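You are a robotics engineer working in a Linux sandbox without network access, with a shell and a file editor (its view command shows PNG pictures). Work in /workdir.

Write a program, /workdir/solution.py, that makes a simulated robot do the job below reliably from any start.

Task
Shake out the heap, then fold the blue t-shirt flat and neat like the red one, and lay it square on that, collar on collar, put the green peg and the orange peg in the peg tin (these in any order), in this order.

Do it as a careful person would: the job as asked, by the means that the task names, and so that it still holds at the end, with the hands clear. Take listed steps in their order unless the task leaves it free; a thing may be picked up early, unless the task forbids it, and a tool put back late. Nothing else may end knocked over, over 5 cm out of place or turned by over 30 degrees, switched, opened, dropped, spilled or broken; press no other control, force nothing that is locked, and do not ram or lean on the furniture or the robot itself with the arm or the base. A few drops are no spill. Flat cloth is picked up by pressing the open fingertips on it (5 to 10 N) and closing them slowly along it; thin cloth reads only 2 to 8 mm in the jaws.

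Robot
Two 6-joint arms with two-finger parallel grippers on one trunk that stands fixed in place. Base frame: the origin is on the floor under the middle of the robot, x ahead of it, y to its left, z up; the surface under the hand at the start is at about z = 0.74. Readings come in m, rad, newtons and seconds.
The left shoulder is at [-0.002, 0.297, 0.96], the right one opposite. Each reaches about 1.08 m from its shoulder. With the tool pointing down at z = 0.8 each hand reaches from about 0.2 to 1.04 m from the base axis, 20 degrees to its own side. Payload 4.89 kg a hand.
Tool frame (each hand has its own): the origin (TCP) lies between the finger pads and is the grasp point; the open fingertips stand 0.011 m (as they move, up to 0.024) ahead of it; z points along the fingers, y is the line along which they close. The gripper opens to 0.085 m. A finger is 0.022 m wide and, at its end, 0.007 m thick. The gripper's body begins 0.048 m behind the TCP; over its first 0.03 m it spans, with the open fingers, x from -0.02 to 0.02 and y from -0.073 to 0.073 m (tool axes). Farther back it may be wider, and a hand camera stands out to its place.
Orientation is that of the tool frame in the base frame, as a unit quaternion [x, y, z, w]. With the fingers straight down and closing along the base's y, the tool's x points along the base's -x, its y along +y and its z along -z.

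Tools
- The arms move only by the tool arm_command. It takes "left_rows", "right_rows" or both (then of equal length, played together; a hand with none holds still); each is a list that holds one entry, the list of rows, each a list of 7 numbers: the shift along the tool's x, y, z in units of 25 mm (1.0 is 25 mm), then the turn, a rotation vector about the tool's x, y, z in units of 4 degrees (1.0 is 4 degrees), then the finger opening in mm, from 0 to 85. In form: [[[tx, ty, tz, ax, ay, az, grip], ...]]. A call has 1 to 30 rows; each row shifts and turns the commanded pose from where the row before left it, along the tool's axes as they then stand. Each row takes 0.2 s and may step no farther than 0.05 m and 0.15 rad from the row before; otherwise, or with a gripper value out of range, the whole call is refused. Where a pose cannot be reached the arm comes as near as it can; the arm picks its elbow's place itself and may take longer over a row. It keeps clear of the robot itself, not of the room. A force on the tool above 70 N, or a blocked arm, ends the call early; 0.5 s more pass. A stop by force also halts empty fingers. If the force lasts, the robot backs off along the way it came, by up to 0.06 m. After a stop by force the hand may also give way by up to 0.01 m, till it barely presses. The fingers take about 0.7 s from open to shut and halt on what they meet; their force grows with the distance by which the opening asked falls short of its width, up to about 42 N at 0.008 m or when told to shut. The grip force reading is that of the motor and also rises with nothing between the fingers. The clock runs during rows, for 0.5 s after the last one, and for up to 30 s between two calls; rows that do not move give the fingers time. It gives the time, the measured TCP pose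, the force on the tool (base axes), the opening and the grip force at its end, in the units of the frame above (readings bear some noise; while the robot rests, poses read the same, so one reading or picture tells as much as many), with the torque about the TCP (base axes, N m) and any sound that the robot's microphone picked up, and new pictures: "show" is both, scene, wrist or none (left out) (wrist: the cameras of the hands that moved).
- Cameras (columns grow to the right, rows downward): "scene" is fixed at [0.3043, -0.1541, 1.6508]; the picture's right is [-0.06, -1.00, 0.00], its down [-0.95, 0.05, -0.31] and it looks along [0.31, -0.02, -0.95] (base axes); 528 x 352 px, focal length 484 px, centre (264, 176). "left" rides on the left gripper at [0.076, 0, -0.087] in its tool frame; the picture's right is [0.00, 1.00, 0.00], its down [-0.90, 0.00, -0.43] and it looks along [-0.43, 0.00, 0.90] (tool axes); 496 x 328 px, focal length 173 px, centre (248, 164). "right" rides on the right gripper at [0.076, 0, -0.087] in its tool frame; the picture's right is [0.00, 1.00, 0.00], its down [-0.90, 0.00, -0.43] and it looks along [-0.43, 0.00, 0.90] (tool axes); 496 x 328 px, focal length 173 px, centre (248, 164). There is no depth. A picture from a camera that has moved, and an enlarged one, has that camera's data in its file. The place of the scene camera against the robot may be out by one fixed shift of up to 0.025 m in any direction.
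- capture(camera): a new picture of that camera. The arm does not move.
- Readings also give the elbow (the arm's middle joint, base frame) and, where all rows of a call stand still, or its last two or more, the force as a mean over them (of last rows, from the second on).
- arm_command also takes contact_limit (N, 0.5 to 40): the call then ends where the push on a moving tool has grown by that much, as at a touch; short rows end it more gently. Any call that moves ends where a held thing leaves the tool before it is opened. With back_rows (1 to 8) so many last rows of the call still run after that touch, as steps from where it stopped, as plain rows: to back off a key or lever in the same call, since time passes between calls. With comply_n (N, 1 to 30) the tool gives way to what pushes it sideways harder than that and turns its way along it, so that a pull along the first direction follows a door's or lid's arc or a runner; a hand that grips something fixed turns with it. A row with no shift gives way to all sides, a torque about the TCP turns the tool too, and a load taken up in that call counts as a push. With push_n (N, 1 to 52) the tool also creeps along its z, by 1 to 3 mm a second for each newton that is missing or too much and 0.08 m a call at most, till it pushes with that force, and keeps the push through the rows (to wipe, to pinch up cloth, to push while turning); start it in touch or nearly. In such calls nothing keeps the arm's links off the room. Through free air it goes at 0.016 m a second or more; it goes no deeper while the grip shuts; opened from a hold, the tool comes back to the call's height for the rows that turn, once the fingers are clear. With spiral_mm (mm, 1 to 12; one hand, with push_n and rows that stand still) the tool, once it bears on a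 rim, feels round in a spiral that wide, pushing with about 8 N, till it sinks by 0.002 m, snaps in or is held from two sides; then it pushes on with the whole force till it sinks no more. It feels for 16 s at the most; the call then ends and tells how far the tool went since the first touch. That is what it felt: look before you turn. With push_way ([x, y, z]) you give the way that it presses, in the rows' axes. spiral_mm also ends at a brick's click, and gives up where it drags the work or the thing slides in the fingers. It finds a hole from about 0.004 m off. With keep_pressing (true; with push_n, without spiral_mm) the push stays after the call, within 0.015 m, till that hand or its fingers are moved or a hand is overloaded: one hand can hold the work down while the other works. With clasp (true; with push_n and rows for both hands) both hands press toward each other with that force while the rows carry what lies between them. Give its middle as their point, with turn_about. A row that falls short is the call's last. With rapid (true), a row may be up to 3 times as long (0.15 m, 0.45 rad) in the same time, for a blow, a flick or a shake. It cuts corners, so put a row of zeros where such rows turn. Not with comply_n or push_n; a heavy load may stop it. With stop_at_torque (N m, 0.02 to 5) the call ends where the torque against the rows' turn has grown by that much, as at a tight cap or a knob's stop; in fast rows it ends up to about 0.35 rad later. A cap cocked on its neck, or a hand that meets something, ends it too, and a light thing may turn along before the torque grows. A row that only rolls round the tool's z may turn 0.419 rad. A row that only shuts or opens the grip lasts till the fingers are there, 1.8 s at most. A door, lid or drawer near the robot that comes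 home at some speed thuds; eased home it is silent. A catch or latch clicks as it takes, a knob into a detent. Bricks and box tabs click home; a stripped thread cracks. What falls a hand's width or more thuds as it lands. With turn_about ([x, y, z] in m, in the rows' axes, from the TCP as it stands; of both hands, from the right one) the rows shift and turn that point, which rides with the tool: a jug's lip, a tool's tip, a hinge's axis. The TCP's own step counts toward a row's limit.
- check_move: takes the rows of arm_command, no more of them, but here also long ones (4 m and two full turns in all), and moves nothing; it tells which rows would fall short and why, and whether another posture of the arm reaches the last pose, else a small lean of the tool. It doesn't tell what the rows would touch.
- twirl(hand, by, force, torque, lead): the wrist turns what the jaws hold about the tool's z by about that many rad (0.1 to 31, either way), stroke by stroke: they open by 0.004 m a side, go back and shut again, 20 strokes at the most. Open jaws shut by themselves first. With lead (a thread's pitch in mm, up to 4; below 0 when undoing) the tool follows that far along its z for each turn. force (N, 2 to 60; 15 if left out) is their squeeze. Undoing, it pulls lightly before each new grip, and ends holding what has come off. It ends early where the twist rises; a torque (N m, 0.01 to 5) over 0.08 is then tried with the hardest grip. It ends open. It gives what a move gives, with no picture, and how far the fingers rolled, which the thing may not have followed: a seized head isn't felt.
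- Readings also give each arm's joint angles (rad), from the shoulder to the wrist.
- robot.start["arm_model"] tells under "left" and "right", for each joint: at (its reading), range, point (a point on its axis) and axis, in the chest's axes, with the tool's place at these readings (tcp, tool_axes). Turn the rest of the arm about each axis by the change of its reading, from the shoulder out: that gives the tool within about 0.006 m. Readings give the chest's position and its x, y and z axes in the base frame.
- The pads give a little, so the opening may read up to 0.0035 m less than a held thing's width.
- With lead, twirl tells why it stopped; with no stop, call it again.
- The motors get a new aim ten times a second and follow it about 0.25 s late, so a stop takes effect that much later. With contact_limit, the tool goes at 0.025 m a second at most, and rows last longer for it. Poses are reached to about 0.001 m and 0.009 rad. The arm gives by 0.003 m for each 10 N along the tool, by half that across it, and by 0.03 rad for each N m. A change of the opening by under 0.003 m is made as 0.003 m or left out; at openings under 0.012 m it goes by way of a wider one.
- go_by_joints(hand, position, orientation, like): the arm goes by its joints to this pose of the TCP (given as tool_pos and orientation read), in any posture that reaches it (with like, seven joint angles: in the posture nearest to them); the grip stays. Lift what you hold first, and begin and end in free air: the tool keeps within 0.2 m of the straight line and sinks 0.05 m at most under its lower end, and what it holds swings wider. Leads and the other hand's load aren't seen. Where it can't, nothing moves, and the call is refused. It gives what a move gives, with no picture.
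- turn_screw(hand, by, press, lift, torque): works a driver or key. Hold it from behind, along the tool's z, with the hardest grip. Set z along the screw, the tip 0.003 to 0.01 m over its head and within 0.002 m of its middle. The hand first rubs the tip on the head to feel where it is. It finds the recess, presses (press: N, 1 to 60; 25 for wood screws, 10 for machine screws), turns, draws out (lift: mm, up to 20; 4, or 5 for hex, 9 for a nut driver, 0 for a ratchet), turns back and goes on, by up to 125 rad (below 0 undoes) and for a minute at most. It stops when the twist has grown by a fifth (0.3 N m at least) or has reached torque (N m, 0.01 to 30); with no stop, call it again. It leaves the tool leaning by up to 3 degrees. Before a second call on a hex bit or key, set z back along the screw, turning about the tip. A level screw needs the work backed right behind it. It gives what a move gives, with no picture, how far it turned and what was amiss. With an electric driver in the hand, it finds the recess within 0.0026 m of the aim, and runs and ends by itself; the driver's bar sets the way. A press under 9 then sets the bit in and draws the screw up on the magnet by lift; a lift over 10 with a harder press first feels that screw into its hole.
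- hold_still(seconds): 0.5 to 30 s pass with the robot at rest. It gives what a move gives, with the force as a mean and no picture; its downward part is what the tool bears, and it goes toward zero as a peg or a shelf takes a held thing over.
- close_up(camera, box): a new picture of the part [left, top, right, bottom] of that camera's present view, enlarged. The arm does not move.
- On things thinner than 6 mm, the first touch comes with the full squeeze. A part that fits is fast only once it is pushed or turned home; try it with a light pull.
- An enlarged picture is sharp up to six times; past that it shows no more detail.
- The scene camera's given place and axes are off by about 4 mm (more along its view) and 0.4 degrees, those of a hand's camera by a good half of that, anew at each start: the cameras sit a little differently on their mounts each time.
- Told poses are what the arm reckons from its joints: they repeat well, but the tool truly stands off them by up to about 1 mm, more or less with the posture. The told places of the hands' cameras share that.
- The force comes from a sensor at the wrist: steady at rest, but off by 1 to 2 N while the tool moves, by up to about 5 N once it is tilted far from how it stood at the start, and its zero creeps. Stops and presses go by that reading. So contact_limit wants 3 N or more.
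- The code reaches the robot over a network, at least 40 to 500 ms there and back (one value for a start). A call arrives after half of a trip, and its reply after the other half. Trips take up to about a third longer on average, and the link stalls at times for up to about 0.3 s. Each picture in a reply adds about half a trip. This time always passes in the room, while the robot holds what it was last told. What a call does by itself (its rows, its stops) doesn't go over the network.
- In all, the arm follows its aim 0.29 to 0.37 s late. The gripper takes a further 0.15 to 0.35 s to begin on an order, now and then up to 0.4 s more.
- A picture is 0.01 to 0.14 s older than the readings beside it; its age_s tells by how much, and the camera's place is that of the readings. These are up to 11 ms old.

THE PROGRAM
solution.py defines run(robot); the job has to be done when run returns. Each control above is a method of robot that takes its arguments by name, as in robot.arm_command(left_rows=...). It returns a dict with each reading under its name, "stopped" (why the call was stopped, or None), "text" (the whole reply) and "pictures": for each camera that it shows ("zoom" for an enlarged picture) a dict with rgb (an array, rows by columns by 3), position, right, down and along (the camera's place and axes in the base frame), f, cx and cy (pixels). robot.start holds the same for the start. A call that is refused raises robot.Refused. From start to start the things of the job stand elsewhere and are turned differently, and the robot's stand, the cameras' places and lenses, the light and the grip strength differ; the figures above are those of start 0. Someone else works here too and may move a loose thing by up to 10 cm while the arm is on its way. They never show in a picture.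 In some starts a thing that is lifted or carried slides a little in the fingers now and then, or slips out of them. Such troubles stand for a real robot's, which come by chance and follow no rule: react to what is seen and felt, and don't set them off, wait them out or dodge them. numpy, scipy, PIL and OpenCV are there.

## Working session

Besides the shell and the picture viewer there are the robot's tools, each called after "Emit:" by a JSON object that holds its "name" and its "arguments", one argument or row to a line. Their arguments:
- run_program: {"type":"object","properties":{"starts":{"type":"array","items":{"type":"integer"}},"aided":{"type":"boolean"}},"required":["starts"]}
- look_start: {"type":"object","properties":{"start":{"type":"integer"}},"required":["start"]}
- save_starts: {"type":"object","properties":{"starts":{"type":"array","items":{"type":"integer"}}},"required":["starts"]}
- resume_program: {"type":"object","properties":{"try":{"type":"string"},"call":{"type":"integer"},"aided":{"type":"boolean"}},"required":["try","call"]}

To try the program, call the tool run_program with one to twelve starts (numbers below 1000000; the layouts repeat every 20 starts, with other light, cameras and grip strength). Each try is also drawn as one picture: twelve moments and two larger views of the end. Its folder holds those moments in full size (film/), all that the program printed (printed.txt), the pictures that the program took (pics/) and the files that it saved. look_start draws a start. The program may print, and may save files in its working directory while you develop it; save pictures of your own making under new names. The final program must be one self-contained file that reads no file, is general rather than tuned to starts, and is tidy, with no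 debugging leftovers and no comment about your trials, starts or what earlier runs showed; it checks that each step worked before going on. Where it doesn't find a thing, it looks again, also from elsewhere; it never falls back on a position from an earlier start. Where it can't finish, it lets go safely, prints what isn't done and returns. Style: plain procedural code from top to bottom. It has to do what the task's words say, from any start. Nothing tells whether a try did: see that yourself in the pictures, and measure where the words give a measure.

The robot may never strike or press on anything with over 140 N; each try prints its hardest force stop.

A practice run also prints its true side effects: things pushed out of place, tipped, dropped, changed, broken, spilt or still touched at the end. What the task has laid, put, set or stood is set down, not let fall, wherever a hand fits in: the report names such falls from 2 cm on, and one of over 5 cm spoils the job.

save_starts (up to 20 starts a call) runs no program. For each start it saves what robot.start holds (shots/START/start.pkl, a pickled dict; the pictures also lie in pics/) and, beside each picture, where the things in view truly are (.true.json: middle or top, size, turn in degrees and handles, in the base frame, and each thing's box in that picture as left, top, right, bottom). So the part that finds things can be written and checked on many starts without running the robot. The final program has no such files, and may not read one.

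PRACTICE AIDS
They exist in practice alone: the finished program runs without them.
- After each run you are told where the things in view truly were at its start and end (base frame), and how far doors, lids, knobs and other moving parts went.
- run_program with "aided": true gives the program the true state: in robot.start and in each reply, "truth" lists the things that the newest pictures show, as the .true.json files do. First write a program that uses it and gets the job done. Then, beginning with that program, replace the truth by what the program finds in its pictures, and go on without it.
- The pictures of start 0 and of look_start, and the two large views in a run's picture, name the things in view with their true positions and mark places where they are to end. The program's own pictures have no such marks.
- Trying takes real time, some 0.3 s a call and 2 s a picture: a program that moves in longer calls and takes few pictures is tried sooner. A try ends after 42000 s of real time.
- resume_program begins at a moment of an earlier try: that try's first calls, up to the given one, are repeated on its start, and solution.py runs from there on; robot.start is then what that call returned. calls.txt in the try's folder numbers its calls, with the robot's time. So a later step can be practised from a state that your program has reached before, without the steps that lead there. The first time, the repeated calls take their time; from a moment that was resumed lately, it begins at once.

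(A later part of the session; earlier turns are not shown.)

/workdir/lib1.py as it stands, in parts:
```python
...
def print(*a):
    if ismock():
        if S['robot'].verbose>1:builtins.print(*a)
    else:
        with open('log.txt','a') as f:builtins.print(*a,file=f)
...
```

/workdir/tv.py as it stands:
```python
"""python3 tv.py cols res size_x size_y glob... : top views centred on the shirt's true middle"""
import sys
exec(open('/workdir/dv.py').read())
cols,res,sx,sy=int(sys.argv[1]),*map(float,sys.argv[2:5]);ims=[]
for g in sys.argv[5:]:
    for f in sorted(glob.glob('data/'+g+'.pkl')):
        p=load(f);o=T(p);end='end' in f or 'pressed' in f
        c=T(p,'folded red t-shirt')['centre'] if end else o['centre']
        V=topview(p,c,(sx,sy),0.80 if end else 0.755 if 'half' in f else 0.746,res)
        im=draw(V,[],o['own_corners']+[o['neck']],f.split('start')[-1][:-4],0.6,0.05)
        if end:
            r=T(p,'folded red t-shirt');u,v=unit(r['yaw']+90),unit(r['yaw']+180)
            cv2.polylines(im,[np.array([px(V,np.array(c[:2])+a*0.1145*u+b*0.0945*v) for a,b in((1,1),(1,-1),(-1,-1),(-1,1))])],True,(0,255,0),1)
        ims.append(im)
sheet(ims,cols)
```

```bash
cd /workdir; cat lib1.py; cat see1.py
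```

```text
import time, os, builtins
import numpy as np, cv2
from scipy.spatial.transform import Rotation as Rot
np.set_printoptions(precision=3,suppress=True,linewidth=200)
S={}
TABLE=0.74
BASE={'left':np.array([0.06,0.42]),'right':np.array([0.06,-0.42])}
UP=np.array([0,0,1.0])
def ismock(): return type(S['robot']).__name__=='Mock'
def print(*a):
    if ismock():
        if S['robot'].verbose>1:builtins.print(*a)
    else:
        with open('log.txt','a') as f:builtins.print(*a,file=f)
def init(robot):
    S['robot']=robot; S['r']=robot.start;S['truth']=robot.start.get('truth');S['n']=0
    S['grip']={h:min(85.0,robot.start[h+'_opening']*1000) for h in BASE}
def truth(name='blue t-shirt'):
    T=S['truth']
    if isinstance(T,dict):T=T['things']
    return next((o for o in T or [] if o['name']==name and 'centre' in o),None)
def merge(T):
    if isinstance(T,dict):T=T['things']
    O=S['truth']['things'] if isinstance(S['truth'],dict) else S['truth'] or []
    return [o for o in T if 'centre' in o]+[o for o in O if o['name'] not in [t['name'] for t in T if 'centre' in t]]
def pos(h): return np.array(S['r'][h+'_tool_pos'],float)
def rot(h): return Rot.from_quat(S['r'][h+'_orientation'])
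def unit(a): return np.array([np.cos(np.radians(a)),np.sin(np.radians(a))])
def azim(v): return np.degrees(np.arctan2(v[1],v[0]))
def rz(a): return Rot.from_euler('z',a,degrees=True)
def lean(tilt,towards): return Rot.from_rotvec(np.radians(tilt)*np.r_[unit(towards-90),0])
def down(yaw=0,tilt=0,towards=0): return lean(tilt,towards)*rz(yaw)*Rot.from_quat([0,1,0,0])
def tip(g):
    s=-0.094+g/2/57.15
    return 0.024-0.05715*(0.9956-np.sqrt(1-s*s))
def excess(h,p,R):
    z=R.apply(UP);w=p-0.242*z
    far=np.linalg.norm(w[:2]-BASE[h])-0.105-np.sqrt(max(0.795**2-(w[2]-0.96)**2,0))
    near=0.285-np.linalg.norm((p-0.265*z)[:2]-BASE[h])
    return far,near
def reach(h,p,R,level=False):
    """lean R no more than needed; level: only about the closing line"""
    p=np.asarray(p,float);far,near=excess(h,p,R)
    if max(far,near)<=0:return R
    d=(p[:2]-BASE[h])*(1 if far>0 else -1)
    if level:
        x=R.apply([1,0,0])[:2];d=x*np.sign(x@d)
    for t in range(1,56):
        Q=lean(t,azim(d))*R
        if max(excess(h,p,Q))<=0:break
    return Q
def note(r,tag='',hs=BASE):
    S['r']=r;S['n']+=1
    if r.get('pictures') and r.get('truth'):S['truth']=merge(r['truth'])
    s=f"{S['n']} {tag} t={r['time_s']:.1f} "
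    for h in hs:s+=f"{h[0]}:{np.array(r[h+'_tool_pos'])} F{np.round(r[h+'_ft_force']).astype(int)} o={r[h+'_opening']*1000:.1f} "
    print(s,r['stopped'] or '')
    return r
def torows(h,poses):
    p,R=pos(h),rot(h);rows=[]
    for q,Q,g in poses:
        rows.append([*map(float,R.inv().apply(q-p)/0.025),*map(float,np.degrees((R.inv()*Q).as_rotvec())/4),float(g)])
        p,R=np.array(q,float),Q
    return rows
def play(paths,tag='',**kw):
    n=len(next(iter(paths.values())))
    for i in range(0,n,30):
        a={h+'_rows':[torows(h,P[i:i+30])] for h,P in paths.items()}
        k=dict(kw)
        if i+30<n:k.pop('show',None)
        r=note(S['robot'].arm_command(**a,**k),tag,list(paths))
        for h,P in paths.items():
            S['grip'][h]=P[i:i+30][-1][2]
            e=np.linalg.norm(pos(h)-P[i:i+30][-1][0])
            if e>0.008 and 'push_n' not in kw and 'contact_limit' not in kw:print('   SHORT',h,round(e,3),[l for l in r['text'].split('\n') if 'short' in l])
        if r['stopped']:break
    return r
def angles(R):
    """lean as a rotation vector, and yaw"""
    z=R.apply(UP);ax=np.cross(-UP,z);ax*=np.arccos(np.clip(-z[2],-1,1))/max(np.linalg.norm(ax),1e-9)
    return np.r_[ax[:2],np.radians(azim(-(Rot.from_rotvec(-ax)*R).apply([1,0,0])))]
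def turned(w): return Rot.from_rotvec([w[0],w[1],0])*down(np.degrees(w[2]))
def legs(goals,step=0.045,turn=0.115):
    cur={h:(pos(h),rot(h),S['grip'][h]) for h in goals};out={h:[] for h in goals}
    for j in range(len(next(iter(goals.values())))):
        nxt={}
        for h in goals:
            w=list(goals[h][j])+[None]*3
            p,R,g=(cur[h][i] if w[i] is None else w[i] for i in range(3));p=np.array(p,float)
            nxt[h]=(p,reach(h,p,R),g)
        n=max(1,*[int(np.ceil(max(np.linalg.norm(nxt[h][0]-cur[h][0])/step,np.linalg.norm(angles(cur[h][1])-angles(nxt[h][1]))/turn))) for h in goals])
        while True:
            leg={}
            for h in goals:
                w0,w1=angles(cur[h][1]),angles(nxt[h][1]);leg[h]=[cur[h]]
                for i in range(1,n+1):
                    p=cur[h][0]+(nxt[h][0]-cur[h][0])*i/n
                    leg[h].append((p,reach(h,p,turned(w0+(w1-w0)*i/n)),nxt[h][2]))
            if n>60 or all((a[1].inv()*b[1]).magnitude()<0.148 for L in leg.values() for a,b in zip(L,L[1:])):break
            n+=1+n//5
        for h in goals:out[h]+=leg[h][1:]
        cur=nxt
    return out
def move(goals,step=0.045,**kw): return play(legs(goals,step),**kw)
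def go(h,p=None,R=None,g=None,step=0.045,**kw): return move({h:[(p,R,g)]},step,**kw)
def wig(h,gs,p=None):
    p=pos(h) if p is None else p
    return [(p+rot(h).apply([0.0004*(i%2==0),0,0]),rot(h),g) for i,g in enumerate(gs)]
def project(pic,P):
    d=np.asarray(P,float)-pic['position'];z=d@np.array(pic['along'])
    return np.stack([pic['cx']+pic['f']*(d@np.array(pic['right']))/z,pic['cy']+pic['f']*(d@np.array(pic['down']))/z],-1)
def photo(h,c,size,z=TABLE,tag='',other=None,height=None):
    """overhead picture of the patch with middle c and size (x,y)"""
    H=height or max(size[0]*0.98,size[1]*0.6,0.28)
    R=down(0,10,180);p=np.r_[c[:2],z+H]-R.apply([0.076,0,-0.087])
    G={h:[(p,R,85)]}
    if other:G.update(other)
    r=move(G,tag='look',show='wrist');pic=r['pictures'][h]
    uv=project(pic,[(c[0]+a*size[0]/2,c[1]+b*size[1]/2,z) for a in(-1,1) for b in(-1,1)])
    lo,hi=uv.min(0),uv.max(0);w=min(496,max(hi[0]-lo[0],(hi[1]-lo[1])*496/328));s=np.array([w,w*328/496])
    lo=np.clip((lo+hi-s)/2,0,np.array([496,328])-s)
    r=S['robot'].close_up(camera=h,box=[int(round(v)) for v in (*lo,*(lo+s))]);S['n']+=1
    pic=r['pictures']['zoom'];keep(pic,tag)
    return pic
def keep(pic,tag):
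    if ismock():return
    import pickle
    S['k']=S.get('k',0)+1
    pickle.dump({**{k:np.array(v) for k,v in pic.items()},'truth':S['truth'],'call':S['n']},open(f"k{S['k']:02d}_{tag}.pkl",'wb'))
def slot(name='',n=99):
    for i in range(n):
        try:os.close(os.open(f'/workdir/slots/{name}{i}',os.O_CREAT|os.O_EXCL));return i
        except FileExistsError:pass
def topview(pic,c,size,z=TABLE+0.004,res=0.002):
    xs=c[0]+res*np.arange(int(size[0]/2/res),-int(size[0]/2/res)-1,-1);ys=c[1]+res*np.arange(int(size[1]/2/res),-int(size[1]/2/res)-1,-1)
    X,Y=np.meshgrid(xs,ys,indexing='ij')
    uv=project(pic,np.stack([X,Y,np.full_like(X,z)],-1)).astype(np.float32)-0.5
    rgb=cv2.remap(np.ascontiguousarray(pic['rgb']).astype(np.float32),uv[...,0],uv[...,1],cv2.INTER_LINEAR,borderMode=cv2.BORDER_REPLICATE)
    h,w=pic['rgb'].shape[:2];seen=(uv[...,0]>=0)&(uv[...,0]<=w-1)&(uv[...,1]>=0)&(uv[...,1]<=h-1)
    L=np.log(rgb+4)
    return dict(rgb=rgb,XY=np.stack([X,Y],-1),seen=seen,warm=L[...,0]-L[...,2],red=L[...,0]-L[...,1],light=L.mean(-1),res=res)
def disc(V,r):
    n=2*max(1,int(round(r/V['res'])))+1
    return cv2.getStructuringElement(cv2.MORPH_ELLIPSE,(n,n))
def opened(V,m,r): return cv2.morphologyEx(m.astype(np.uint8),cv2.MORPH_OPEN,disc(V,r))>0
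def closed(V,m,r): return cv2.morphologyEx(m.astype(np.uint8),cv2.MORPH_CLOSE,disc(V,r),borderType=cv2.BORDER_CONSTANT,borderValue=0)>0
def blobs(m):
    n,lab,st,_=cv2.connectedComponentsWithStats(m.astype(np.uint8),connectivity=4)
    return [lab==i for i in sorted(range(1,n),key=lambda i:-st[i,4])[:8]]
def filled(m):
    cs,_=cv2.findContours(m.astype(np.uint8),cv2.RETR_EXTERNAL,cv2.CHAIN_APPROX_NONE)
    return cv2.drawContours(np.zeros(m.shape,np.uint8),cs,-1,1,-1)>0
def outline(V,m):
    cs,_=cv2.findContours(m.astype(np.uint8),cv2.RETR_EXTERNAL,cv2.CHAIN_APPROX_NONE);c=max(cs,key=len)[:,0]
    return V['XY'][c[:,1],c[:,0]]
def inside(V,lo,hi): return (V['XY']>=lo).all(-1)&(V['XY']<=hi).all(-1)
def find_mat(V):
    heap=blobs(opened(V,(V['warm']<-0.25)&V['seen'],0.004))[0]
    ring=(cv2.dilate(filled(heap).astype(np.uint8),disc(V,0.07))>0)&~(cv2.dilate(filled(heap).astype(np.uint8),disc(V,0.03))>0)
    w,r=np.median(V['warm'][ring]),np.median(V['red'][ring])
    m=opened(V,(abs(V['warm']-w)<0.22)&(abs(V['red']-r)<0.1)&V['seen'],0.008)
    m=filled(max(blobs(m),key=lambda b:(b&ring).sum()))
    X,Y=np.where(m,V['XY'][...,0],np.nan),np.where(m,V['XY'][...,1],np.nan);cols,rows=m.sum(0)>0.6*m.sum(0).max(),m.sum(1)>0.6*m.sum(1).max()
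    lo=np.array([np.median(np.nanmin(X[:,cols],0)),np.median(np.nanmin(Y[rows],1))]);hi=np.array([np.median(np.nanmax(X[:,cols],0)),np.percentile(np.nanmax(Y[rows],1),85)])
    return dict(lo=lo,hi=hi,mid=(lo+hi)/2,warm=w,heap=V['XY'][heap].mean(0))
def cloth(V,mat):
    on=inside(V,mat['lo']+0.006,mat['hi']-0.006)
    blue=opened(V,(V['warm']<mat['warm']-0.85)&V['seen']&inside(V,mat['lo']-0.05,mat['hi']+0.05),0.002)
    pale=on&V['seen']&(V['warm']<mat['warm']-0.35)
    m=max(blobs(opened(V,blue|pale,0.002)),key=lambda b:(b&blue).sum())
    return filled(m),blue&m
def heap_ends(V,m):
    C=outline(V,m)[::2];D=np.linalg.norm(C[:,None]-C[None],axis=2);i,j=np.unravel_index(D.argmax(),D.shape);P=V['XY'][m]
    return sorted([P[np.linalg.norm(P-C[k],axis=1)<0.038].mean(0) for k in(i,j)],key=lambda p:-p[1])
```

```bash
cd /workdir; cat act1.py; cat x3.py
```

```text
def tips(h): return pos(h)+rot(h).apply([0,0,tip(S['grip'][h])])
def pinch(T,g=36,thick=0.003,high=0.07,still=None,tag=''):
    """T: {hand:(xy,R)}"""
    A={}
    for h,(p,R) in T.items():
        R=reach(h,np.r_[p[:2],TABLE+0.025],R,True)
        z=TABLE+thick+0.003+0.011*abs(R.apply([1,0,0])[2])+g/2000*abs(R.apply([0,1,0])[2])
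        A[h]=(np.r_[p[:2],z]-R.apply([0,0,tip(g)]),R)
    for attempt in range(2):
        move({h:[(p+[0,0,high],R,g),(p+[0,0,0.008],R),(p,R)] for h,(p,R) in A.items()},tag='approach')
        gs=[g]*3+list(np.linspace(g,0,7)[1:])+[0]
        play({h:[(pos(h)+(np.r_[still[h],0]*(g-x)/2000 if still else 0),rot(h),x) for x in gs] for h in T},'pinch'+tag,push_n=7)
        if all(0.0012<S['r'][h+'_opening']<0.03 for h in T):return True
        print('MISSED');play({h:wig(h,[g]*5) for h in T},'reopen')
def release(A,g=30,**kw):
    return play({h:wig(h,[g]*5)+[(pos(h)+np.array(d)*k,reach(h,pos(h)+np.array(d)*k,rot(h)),g) for k in(0.2,0.55,1)] for h,d in A.items()},'release',**kw)
def shake(times=2):
    return play({h:[(pos(h)+[0,0,-0.08*k],rot(h),0) for k in [1,0]*times] for h in BASE},'shake',rapid=True)
def arc(T,height=0.7,turn=25,zend=0.012,pre=None,**kw):
    """T: {hand: xy target of the fingertips}"""
    n=max(7,int(np.ceil(max(np.linalg.norm(q-tips(h)[:2]) for h,q in T.items())/0.025)));G={}
    for h,q in T.items():
        R=rot(h);t0=tips(h);d=np.r_[q-t0[:2],0];D=np.linalg.norm(d);G[h]=[]
        for i in range(1,n+1):
            a=np.pi*i/n;s=(1-np.cos(a))/2
            t=t0+d*s+[0,0,height*D/2*np.sin(a)+(TABLE+zend-t0[2])*s];Q=lean((turn[h] if isinstance(turn,dict) else turn)*i/n,azim(-d))*R
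            Q=reach(h,t-Q.apply([0,0,0.024]),Q)
            G[h].append((t-Q.apply([0,0,0.024]),Q,0))
    return move(G,0.048,tag='arc',**kw)
def oblique(h,c,size,tag):
    pic=S['r']['pictures'].get(h) or S['robot'].capture(camera=h)['pictures'][h]
    uv=project(pic,[(c[0]+a*size/2,c[1]+b*size/2,z) for a in(-1,1) for b in(-1,1) for z in(0.74,0.83)])
    lo,hi=uv.min(0),uv.max(0);w=min(496,max(hi[0]-lo[0],(hi[1]-lo[1])*496/328));s=np.array([w,w*328/496])
    lo=np.clip((lo+hi-s)/2,0,np.array([496,328])-s)
    keep(S['robot'].close_up(camera=h,box=[int(round(v)) for v in (*lo,*(lo+s))])['pictures']['zoom'],tag);S['n']+=1
def look(M,tag,c=None,size=(0.52,0.62),obl=False):
    c=M['mid'] if c is None else c
    pic=photo('right',c,size,tag=tag,other={'left':[((c[0],M['mid'][1]+0.50,0.97),down(90,50,-90),36)]})
    if obl:oblique('left',c,size[0]*0.8,'o'+tag)
    o=truth()
    if ismock():return None,None
    print('   ',tag,np.array(o['own_corners'])[:,:2].ravel(),'neck',o['neck'],o['lies_open'],o['top_z'])
    V=topview(pic,c,size);return V,cloth(V,M)[0]
def corners(expect):
    if ismock():return [np.array(e,float) for e in expect]
    o=truth();return [*np.array(o['own_corners'])[:,:2],np.array(o['neck'][:2])]
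def frame(C):
    hem=(C[0]+C[1])/2;u=hem-C[4];L=np.linalg.norm(u);u/=L;return C[4],u,np.array([-u[1],u[0]]),L
#        heap spread L   R   half  still shoulder carry
VAR={-1:[('T','S1','h','h',0.080,0,'x','C1'),
         ('O','S1','h','h',0.085,1,'x','C2'),
         ('T','S1','s','s',0.080,1,'y','C3'),
         ('O','S2','s','h',0.085,1,'x','C4'),
         ('T','S2','h','h',0.075,0,'y','C2'),
         ('T','S0','h','s',0.090,0,'x','C3'),
         ('O','S1','h','s',0.080,0,'y','C1'),
         ('T','S1','h','h',0.090,1,'x','C4')],
      1:[('T','S1','h','h',0.080,1,'x','C2'),
         ('O','S0','h','h',0.080,0,'x','C1'),
         ('T','S2','s','h',0.085,0,'y','C4'),
         ('T','S0','h','h',0.085,1,'x','C3')]}
def run(robot):
    init(robot)
    o=truth();c=np.array(o['centre']);sg=int(np.sign(o['own_corners'][2][1]-c[1]))
    k=int(os.environ['VARIANT'])%len(VAR[sg]) if ismock() else slot('p' if sg>0 else 'm')
    hp,spread,ml,mr,half,still,sh,carry=VAR[sg][k];print(sg,VAR[sg][k])
    pic=photo('right',(0.50,-0.37),(0.74,0.9),tag='mat',height=0.57,other={'left':[((0.5,0.35,1.1),down(0),85)]})
    if ismock():m=np.array([c[0]+0.005*sg+0.003,c[1]+0.006*sg]);M=dict(mid=m,heap=c[:2])
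    else:M=find_mat(topview(pic,(0.55,-0.38),(0.8,0.95),TABLE,0.003))
    x,y=M['mid'];xn=max(0.318,x-0.24);yc=y+0.045;print(M)
    photo('right',(x-0.1,y+0.41),(0.36,0.4),z=0.78,tag='pile',other={'left':[((0.5,0.45,1.1),down(0),85)]})
    o=truth('folded red t-shirt');red=np.array(o['centre'][:2]);ra=o['yaw']+90
    pic=photo('right',M['heap'],(0.3,0.3),tag='heap',height=0.4,other={'left':[((x-0.05,y+0.4,1.0),down(0 if hp=='O' else -55,15,-55),40)]})
    if ismock():pl,pr=c[:2]+[-0.055,0.083],c[:2]+[0.055,-0.083]
    else:V=topview(pic,M['heap'],(0.3,0.3),res=0.001);pl,pr=heap_ends(V,cloth(V,M)[0])
    a=azim(pl-pr)
    if hp=='T':T={'left':(pl,down(a-180,12,a-180)),'right':(pr,down(a-180,12,a))}
    elif sg>0:T={'left':(pl,down(a-90)),'right':(pr+[-0.017,0],down(-90,15,90))}
    else:T={'left':(pl+[0.017,0],down(-90,15,-90)),'right':(pr,down(a-90))}
    pinch(T,40,0.005,0.12)
    yl=-90 if hp=='T' or sg<0 else 0;yr=-90 if hp=='T' or sg>0 else 0
    Tl,Tr=down(yl,25,-90),down(yr,25,90);y1=y+0.02
    move({'left':[((x,y1+0.15,1.0),),((x+0.05,y1+0.2,1.13),Tl)],'right':[((x,y1-0.15,1.0),),((x+0.05,y1-0.2,1.13),Tr)]},tag='lift')
    shake(2)
    move({h:[((x+0.2,y1+s*0.205,1.02),R),((x-0.02,y1+s*0.205,0.80),Q),((x-0.12,y1+s*0.205,0.785),Q)] for h,s,R,Q in(('left',1,Tl,down(yl,15,-90)),('right',-1,Tr,Tr))},tag='lay1')
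    release({'left':(0,0.02,0.08),'right':(0,-0.02,0.08)});look(M,'lay1')
    C=corners([(x+0.12,y1+0.15),(x+0.12,y1-0.15),(x-0.12,y+0.2),(x-0.12,y-0.2),(x-0.02,y)])
    hl,hr=sorted(C[:2],key=lambda p:-p[1]);e=(hl-hr)/np.linalg.norm(hl-hr);w=np.array([e[1],-e[0]]);a=azim(w)
    if sg>0:
        ph=hl-0.02*w-0.018*e;ps=hl-0.235*w-0.018*e;D=0.108
        pinch({'left':(ph,down(a-45,0)),'right':(ps,down(a,10,a))})
        q=(ps+ph)/2;y2=y+0.07
        move({'left':[((q[0]+0.08,q[1]+0.0,0.9),down(-15,15,-90)),((x+0.05,y2+D,1.14),down(45,20,-90))],'right':[((q[0]-0.08,q[1]-0.1,0.9),down(30,10,30)),((x+0.05,y2-D,1.14),down(90,10,90))]},tag='lift')
        move({h:[((x+0.2,y2+s*D,1.08),R),((x-0.06,y2+s*D,0.82),R),((max(x-0.15,0.36),y2+s*D,0.78),R)] for h,s,R in(('left',1,down(45,20,-90)),('right',-1,down(90,10,90)))},tag='laysd')
        release({'left':(0,0.02,0.08),'right':(0,-0.02,0.08)});look(M,'side')
        C=corners([(x+0.13,y2+0.12),(max(x-0.17,0.34),y2+0.12),(0,0),(0,0),(x,y-0.2)])
        hl,hr=sorted(C[:2],key=lambda p:-p[0]);e=(hl-hr)/np.linalg.norm(hl-hr);w=np.array([e[1],-e[0]]);a=azim(w)
        pinch({'left':(hl-0.02*e+0.018*w,down(a+90,10,a-90)),'right':(hr+0.02*e+0.018*w,down(a+90,5,a+90))})
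        q=(hl+hr)/2;mid={'left':((q[0]+0.1,q[1]+0.02,0.98),down(40,20,-140)),'right':((q[0]-0.09,q[1]-0.15,0.98),down(40,10,40))}
    else:
        pinch({'left':(hl-0.02*e-0.018*w,down(a+90,15,a-90)),'right':(hr+0.02*e-0.018*w,down(a+90,10,a+90))})
        mid={'left':((x+0.05,yc+0.128,0.95),),'right':((x+0.05,yc-0.128,0.95),)}
    D=0.128;Rl,Rr=down(90,25,-90),down(90,10,90)
    move({h:[mid[h],((xn+0.02,yc+s*D,1.24),R)] for h,s,R in(('left',1,Rl),('right',-1,Rr))},tag='lift')
    shake(2)
    move({h:[((xn-0.04,yc+s*D,1.17),R),((xn+0.30,yc+s*D,0.83),Q),((xn+0.392,yc+s*D,0.775),Q)] for h,s,R,Q in(('left',1,Rl,down(90,15,-90)),('right',-1,Rr,Rr))},tag='lay2')
    release({'left':(0.01,0,0.08),'right':(0.01,0,0.08)});V,m=look(M,'lay2',obl=True)
    E=[(xn+0.41,yc+0.145),(xn+0.41,yc-0.145),(xn+0.1,yc+0.216),(xn+0.1,yc-0.216),(xn,yc)]
    N,u,v,L=frame(corners(E));a=azim(u)
    def top_edge(d):
        if ismock():return N+d*v+0.01*u
        P=V['XY'][m];P=P[abs((P-N)@v-d)<0.008];return N+d*v+np.percentile((P-N)@u,0.5)*u
    def sleeve(s):
        if ismock():return N+0.12*u+s*0.19*v
        P=V['XY'][m];P=P[(P-N)@u<0.22];q=P[np.argmax(s*(P-N)@v+0.3*(P-N)@u)];return P[np.linalg.norm(P-q,axis=1)<0.05].mean(0)
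    if spread=='S1':
        pinch({'left':(top_edge(0.115)+0.02*u,down(a+90,15,a-90)),'right':(top_edge(-0.115)+0.02*u,down(a+90,0,a+90))})
        D=0.118;Rl,Rr=down(90,20,-90),down(90,8,90)
        move({h:[((xn+0.15,yc+s*D,1.0),R),((xn+0.36,yc+s*D,1.21),R)] for h,s,R in(('left',1,Rl),('right',-1,Rr))},tag='lift')
        shake(2)
        move({h:[((xn+0.415,yc+s*D,1.165),R),((xn+0.11,yc+s*D,0.84),R),((xn+0.04,yc+s*D,0.775),R)] for h,s,R in(('left',1,Rl),('right',-1,Rr))},tag='lay3')
        release({'left':(0,0,0.08),'right':(0,0,0.08)});V,m=look(M,'lay3',obl=True)
    if spread=='S2':
        P={'left':sleeve(1),'right':sleeve(-1)}
        pinch({'left':(P['left'],down(a,0)),'right':(P['right'],down(a,0))})
        Q={h:N+0.115*u+s*0.2*v for h,s in(('left',1),('right',-1))}
        move({h:[(np.r_[(P[h]+Q[h])/2,0.81],),(np.r_[Q[h],0.79],),(np.r_[Q[h],0.775],)] for h in P},0.02,tag='pull')
        release({'left':(0,0.02,0.08),'right':(0,-0.02,0.08)});V,m=look(M,'pull',obl=True)
    C=corners(E);N,u,v,L=frame(C);a=azim(u);hem=N+L*u
    mir=lambda p,s:p+2*(s*half-(p-N)@v)*v
    for s,me in((1,ml),(-1,mr)):
        H=max(corners(E)[:2],key=lambda p:s*(p@v));ph=H-0.025*u-0.016*s*v;th=mir(ph,s);ps=sleeve(s);ts=mir(ps,s)
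        if s*(ps-N)@v<half+0.05:ts=N+((ps-N)@u)*u+s*(half-0.06)*v
        st={'left':-s*v,'right':-s*v} if still else None
        if me=='2':
            pinch({'left':(ph,down(a,0)),'right':(ps,down(a,0))},still=st)
            arc({'left':th,'right':ts},turn={'left':0,'right':20});release({'left':(0,-0.03*s,0.07),'right':(0,-0.03*s,0.07)});V,m=look(M,'fold2',obl=True)
            continue
        for part in ('hs' if me=='h' else 'sh'):
            if part=='h':
                H=max(corners(E)[:2],key=lambda p:s*(p@v));p,t=H-0.025*u-0.016*s*v,th
            else:p,t=sleeve(s),ts
            pinch({'right':(p,down(a,0))},still=st);arc({'right':t});release({'right':(0,-0.03*s,0.07)});V,m=look(M,'fold'+part,obl=part!=me)
    if ismock():wd=0.18
    else:
        P=V['XY'][m];U=(P-N)@u;W=(P-N)@v
        mids=[(uu,*np.percentile(W[abs(U-uu)<0.01],[0.5,99.5])) for uu in np.arange(0.04,0.40,0.05)];print('strip',np.array(mids).T,U.min(),U.max())
        mids=np.array(mids);N=N+v*np.median(mids[:4,1:].mean(1));wd=np.median(mids[:4,2]-mids[:4,1]);L=np.percentile(U,99.5)
    d=0.062;Rl,Rr=(down(a+90,22,a-90),down(a+90,4,a+90)) if sh=='x' else (down(a,0),down(a,0))
    if sh=='y':Rl,Rr,d=down(a+50,22,a-130),down(a-50,8,a+130),0.066
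    pinch({'left':(top_edge(d)+0.016*u,Rl),'right':(top_edge(-d)+0.016*u,Rr)},36,0.007)
    back=max(0.02,(N+L*u)[0]-0.69);P0={h:pos(h) for h in BASE};R0={h:rot(h) for h in BASE}
    move({h:[(P0[h]+np.r_[-(back-0.01)*u,0.04],R0[h])] for h in BASE},0.02,tag='drag')
    G={}
    for h,s in(('left',1),('right',-1)):
        t0=tips(h);t1=np.r_[N+(L-back+0.012)*u+s*d*v,TABLE+0.02];G[h]=[]
        for i in range(1,15):
            b=np.pi*i/14;f=(1-np.cos(b))/2;t=t0+(t1-t0)*f+[0,0,0.115*np.sin(b)];Q=lean(15*f*(h=='right'),a+180)*R0[h];Q=reach(h,t-Q.apply([0,0,0.024]),Q);G[h].append((t-Q.apply([0,0,0.024]),Q,0))
    move(G,0.048,tag='half');release({'left':(0.015,0,0.07),'right':(0.015,0,0.07)})
    B=N+(L-back-0.09)*u;V,m=look(M,'half',B,(0.34,0.34),obl=True)
    if ismock():F=B-0.11*u;ln=0.22
    else:
        P=V['XY'][m];U=(P-B)@u;W=(P-B)@v;lo,hi=np.percentile(W[U<U.min()+0.08],[1,99]);u0=np.percentile(U[abs(W-(lo+hi)/2)<0.07],0.7);F=B+u0*u+(lo+hi)/2*v;ln=U.max()-u0;print('bundle',F,ln,hi-lo,np.ptp(W))
    d=0.056;tilt={'C1':0,'C2':22,'C3':38,'C4':38}[carry]
    hands={'right':(0,0)} if carry=='C3' else {'left':(d,-22),'right':(-d,8)}
    ori=lambda h,a,t:lean(t,a)*down(a+90,abs(hands[h][1]),a+90*np.sign(hands[h][1]))
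    if carry=='C1':
        pinch({h:(F+0.032*u+hands[h][0]*v,ori(h,a,0)) for h in hands},44,0.014);inset=0.03
    else:
        g=60 if tilt<30 else 70;G={};K={}
        def pose(h,low,g):
            R=reach(h,np.r_[low,0.78],ori(h,a,tilt));yv=R.apply([0,1,0]);yv=yv*np.sign(yv[2])
            z=TABLE+0.0015+0.007*yv[2]+0.011*abs(R.apply([1,0,0])[2])
            return (np.r_[low,z]+yv*g/2000-R.apply([0,0,tip(g)]),R,g)
        for h in hands:
            q=F+hands[h][0]*v;p,R,_=pose(h,q-0.012*u,g);G[h]=[(p+[0,0,0.08],R,g),(p+[0,0,0.01],R),(p,R)]
            K[h]=[pose(h,q+(-0.012+0.03*(1-x/g))*u,max(x,12))[:2]+(x,) for x in np.linspace(g,0,9)[1:]]
            K[h]+=[(K[h][-1][0]+[0,0,0.001*i],R,0) for i in(1,2,3,4)]
        move(G,tag='approach');play(K,'scoop',show='wrist');keep(S['r']['pictures']['right'],'scoop');inset=0.02
    ru=unit(ra);rv=unit(ra+90);zt=0.782
    def path(ws):return {h:[(np.r_[p+hands[h][0]*(v if b==a else rv),z],ori(h,b,t)) for p,z,b,t in ws] for h in hands}
    move(path([(F+0.10*u,0.90,a,tilt/2),(F+0.15*u,zt+0.25,a,0)]),tag='lift',show='both');keep(S['r']['pictures']['right'],'hang');print('   ',truth())
    if carry=='C3':go('left',(0.55,0.42,1.1),down(0))
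    near=red-ru*ln/2
    move(path([(near+(ln+0.012)*ru,zt+ln+0.035,ra,0),(near+(ln+0.002)*ru,zt+ln-0.02,ra,0),(near+(inset+0.035)*ru,zt+0.065,ra,tilt),(near+(inset-0.006*(tilt>0))*ru,zt+0.036,ra,tilt)]),0.035,tag='place',show='both');keep(S['r']['pictures']['right'],'placed')
    if carry=='C1':release({'left':(0,0,0.07),'right':(0,0,0.07)})
    else:
        P={}
        for h in hands:
            R=rot(h);yv=R.apply([0,1,0]);yv=yv*np.sign(yv[2]);p=pos(h)
            P[h]=[(p+[0,0,yv[2]*0.016*i/5],R,48) for i in range(1,6)];p=P[h][-1][0]
            P[h]+=[(p+np.r_[-k*ru,z],R,48) for k,z in((0.012,0.003),(0.025,0.012),(0.035,0.04),(0.035,0.08))]
        play(P,'release')
    def final(tag):
        photo('right',red,(0.32,0.32),z=0.8,tag=tag,other={'left':[((red[0]+0.1,0.45,1.1),down(0),36)]});print('   ',truth())
        go('right',(red[0],red[1]-0.30,0.84),down(-90,65,90),show='wrist');oblique('right',red,0.26,'o'+tag)
    final('end')
    if sg<0 and k%2==0:
        for s in(1,-1):
            q=red-0.085*ru+s*0.05*rv
            move({'right':[(np.r_[q,0.92],down(0),0),(np.r_[q,0.835],)]});play({'right':[(pos('right'),rot('right'),0)]*8},'press',push_n=20);go('right',np.r_[q,0.92])
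        final('pressed')
```

```bash
cd /workdir; python3 tv.py 4 0.0016 0.56 0.62 '009*/k*_lay2'; python3 -c "
import cv2;print(cv2.imread('v/a.png').shape)"
```

```text
(1059, 1556, 3)
```

View /workdir/v/a.png

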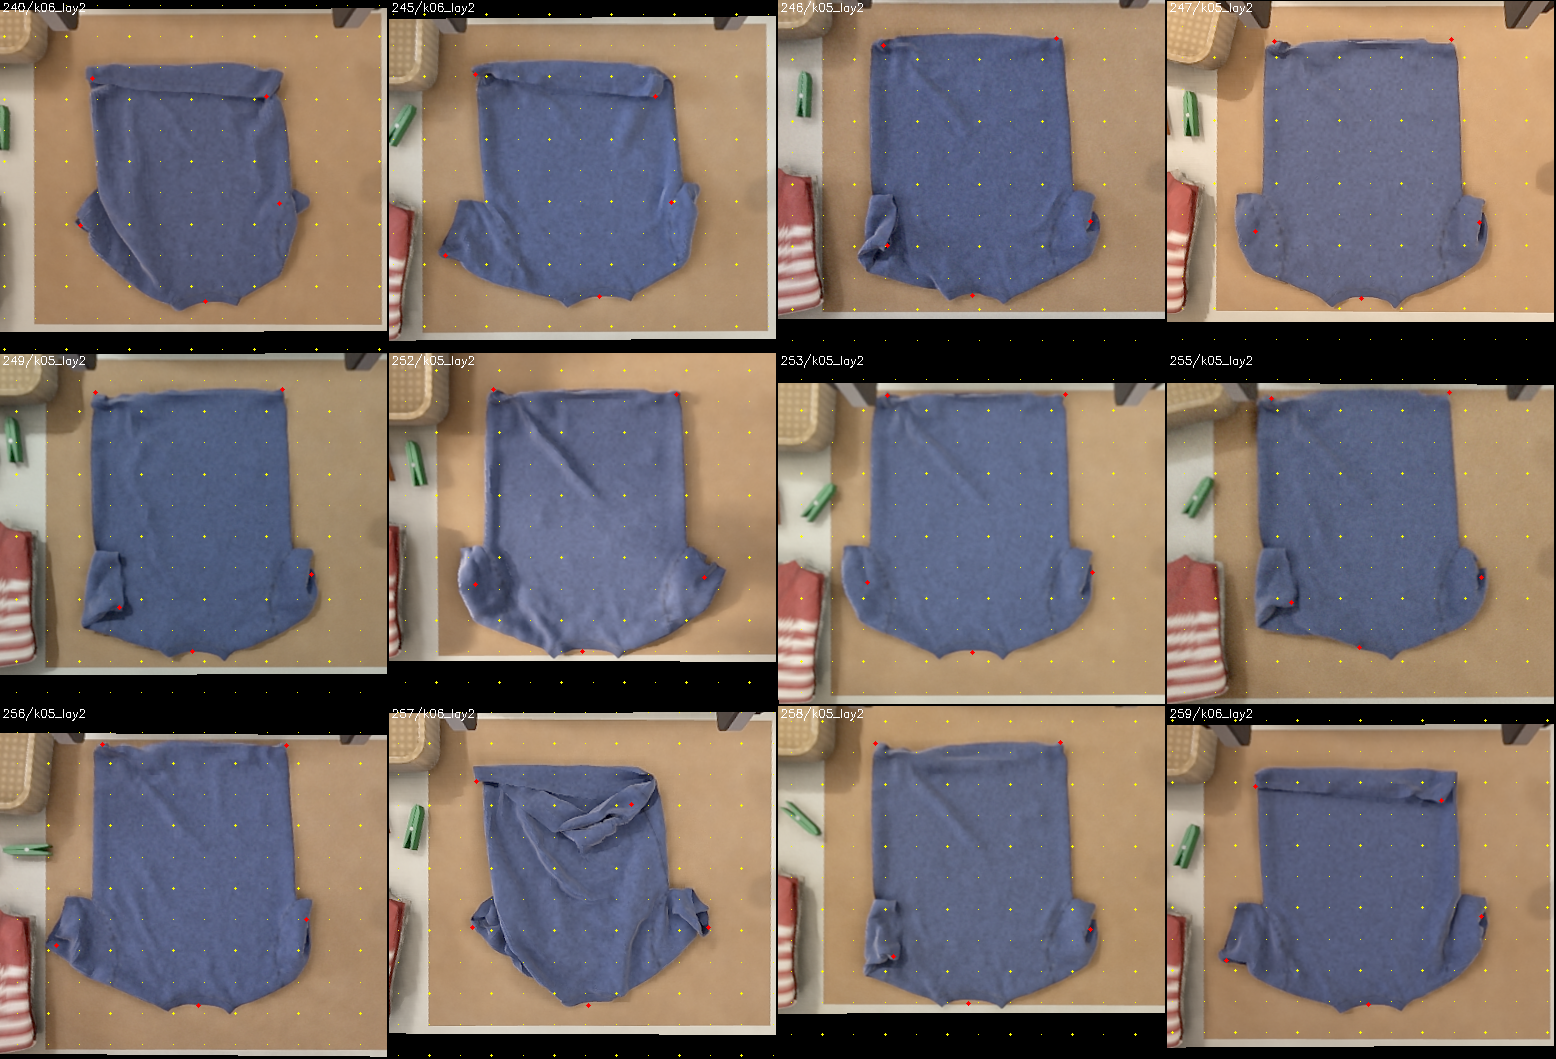

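```bash
cd /workdir; python3 tv.py 4 0.0016 0.56 0.62 '009_start240/k*_lay1' '009_start245/k*_lay1' '009_start257/k*_lay1' '009_start259/k*_lay1' '009*/k*_side'; cp v/a.png v/b.png;  python3 tv.py 4 0.0016 0.56 0.62 '009*/k*_lay3' '009*/k*_pull'
```

```text
(no output)
```

View /workdir/v/b.png

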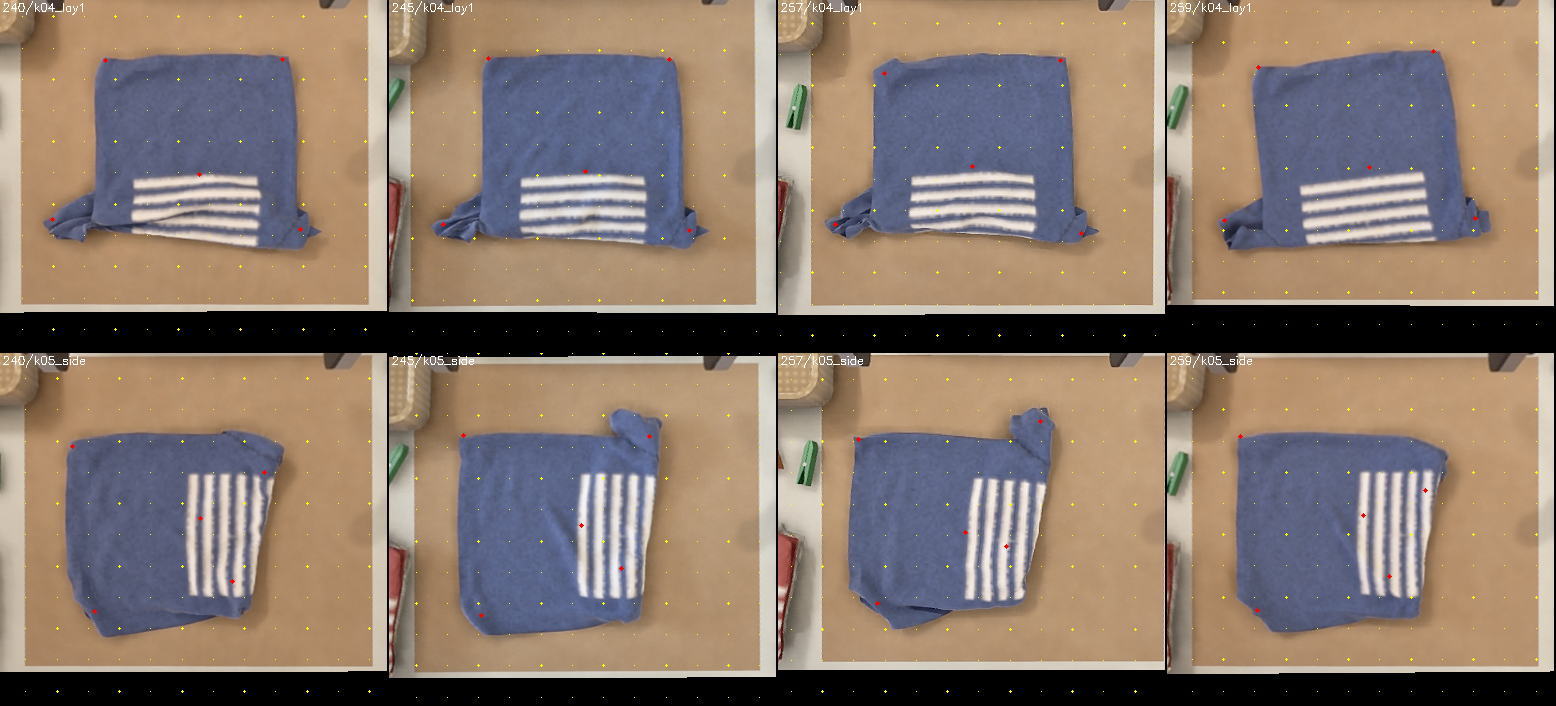

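View /workdir/v/a.png

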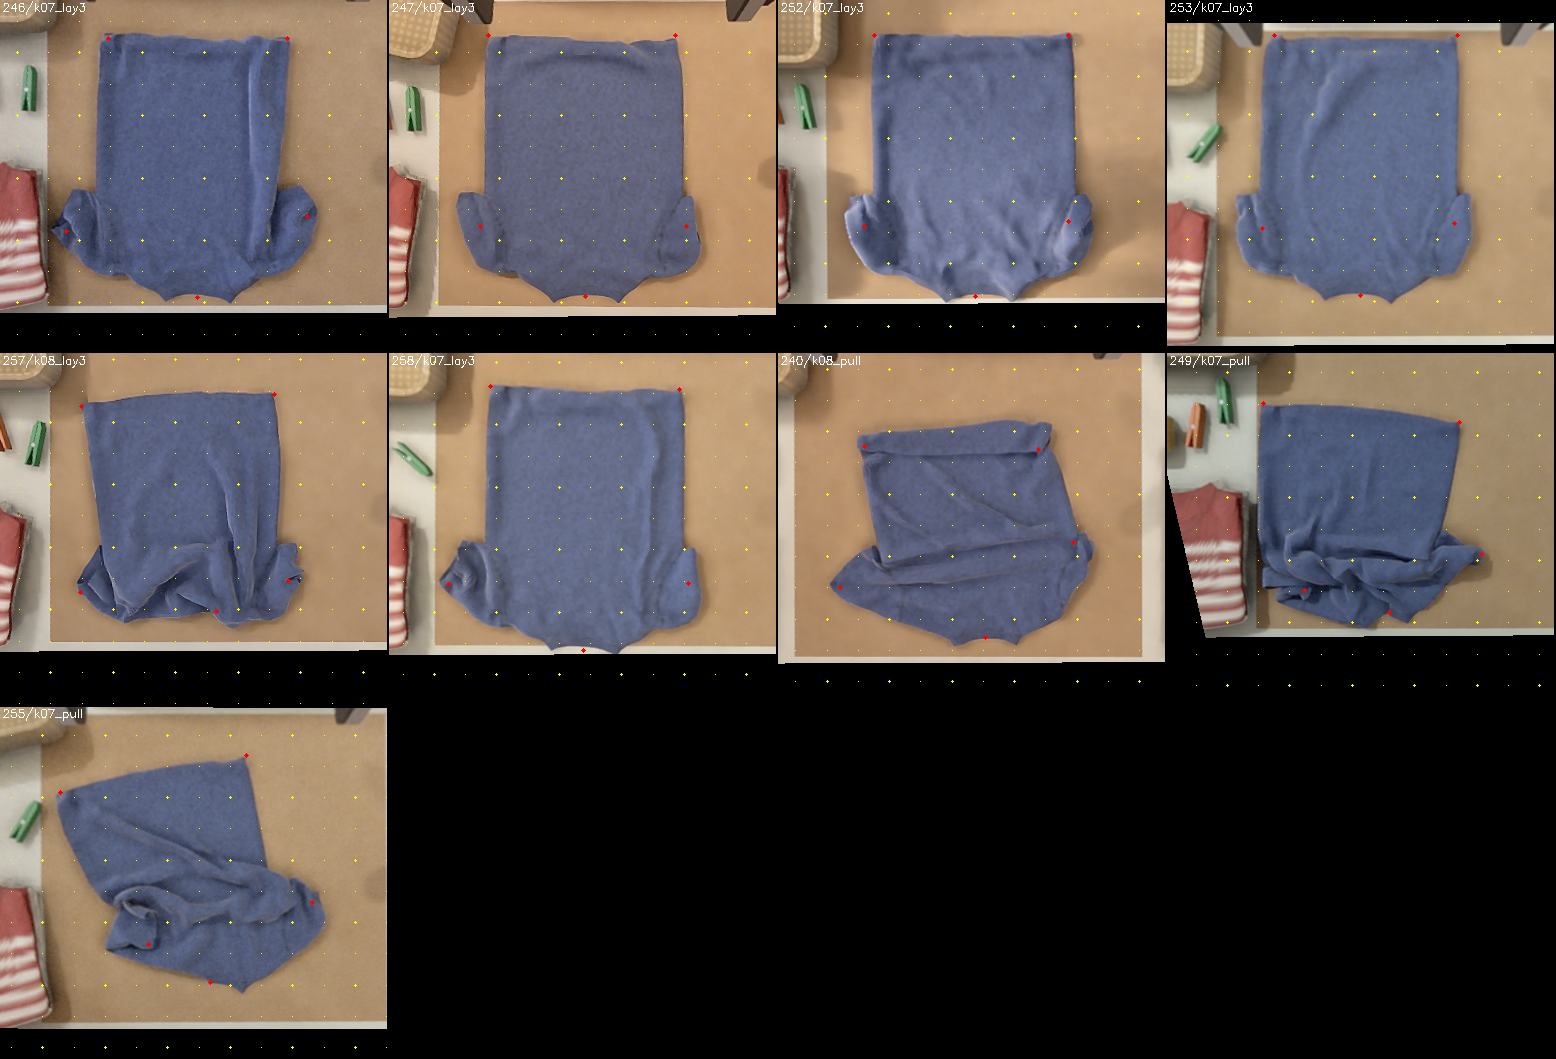

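```bash
cd /workdir; python3 tv.py 4 0.0016 0.52 0.56 '009_start246/k*_fold?' '009_start252/k*_fold?' '009_start253/k*_fold?'; cp v/a.png v/b.png;  python3 tv.py 4 0.0016 0.52 0.56 '009_start247/k*_fold?' '009_start256/k*_fold?' '009_start258/k*_fold?'
```

```text
(no output)
```

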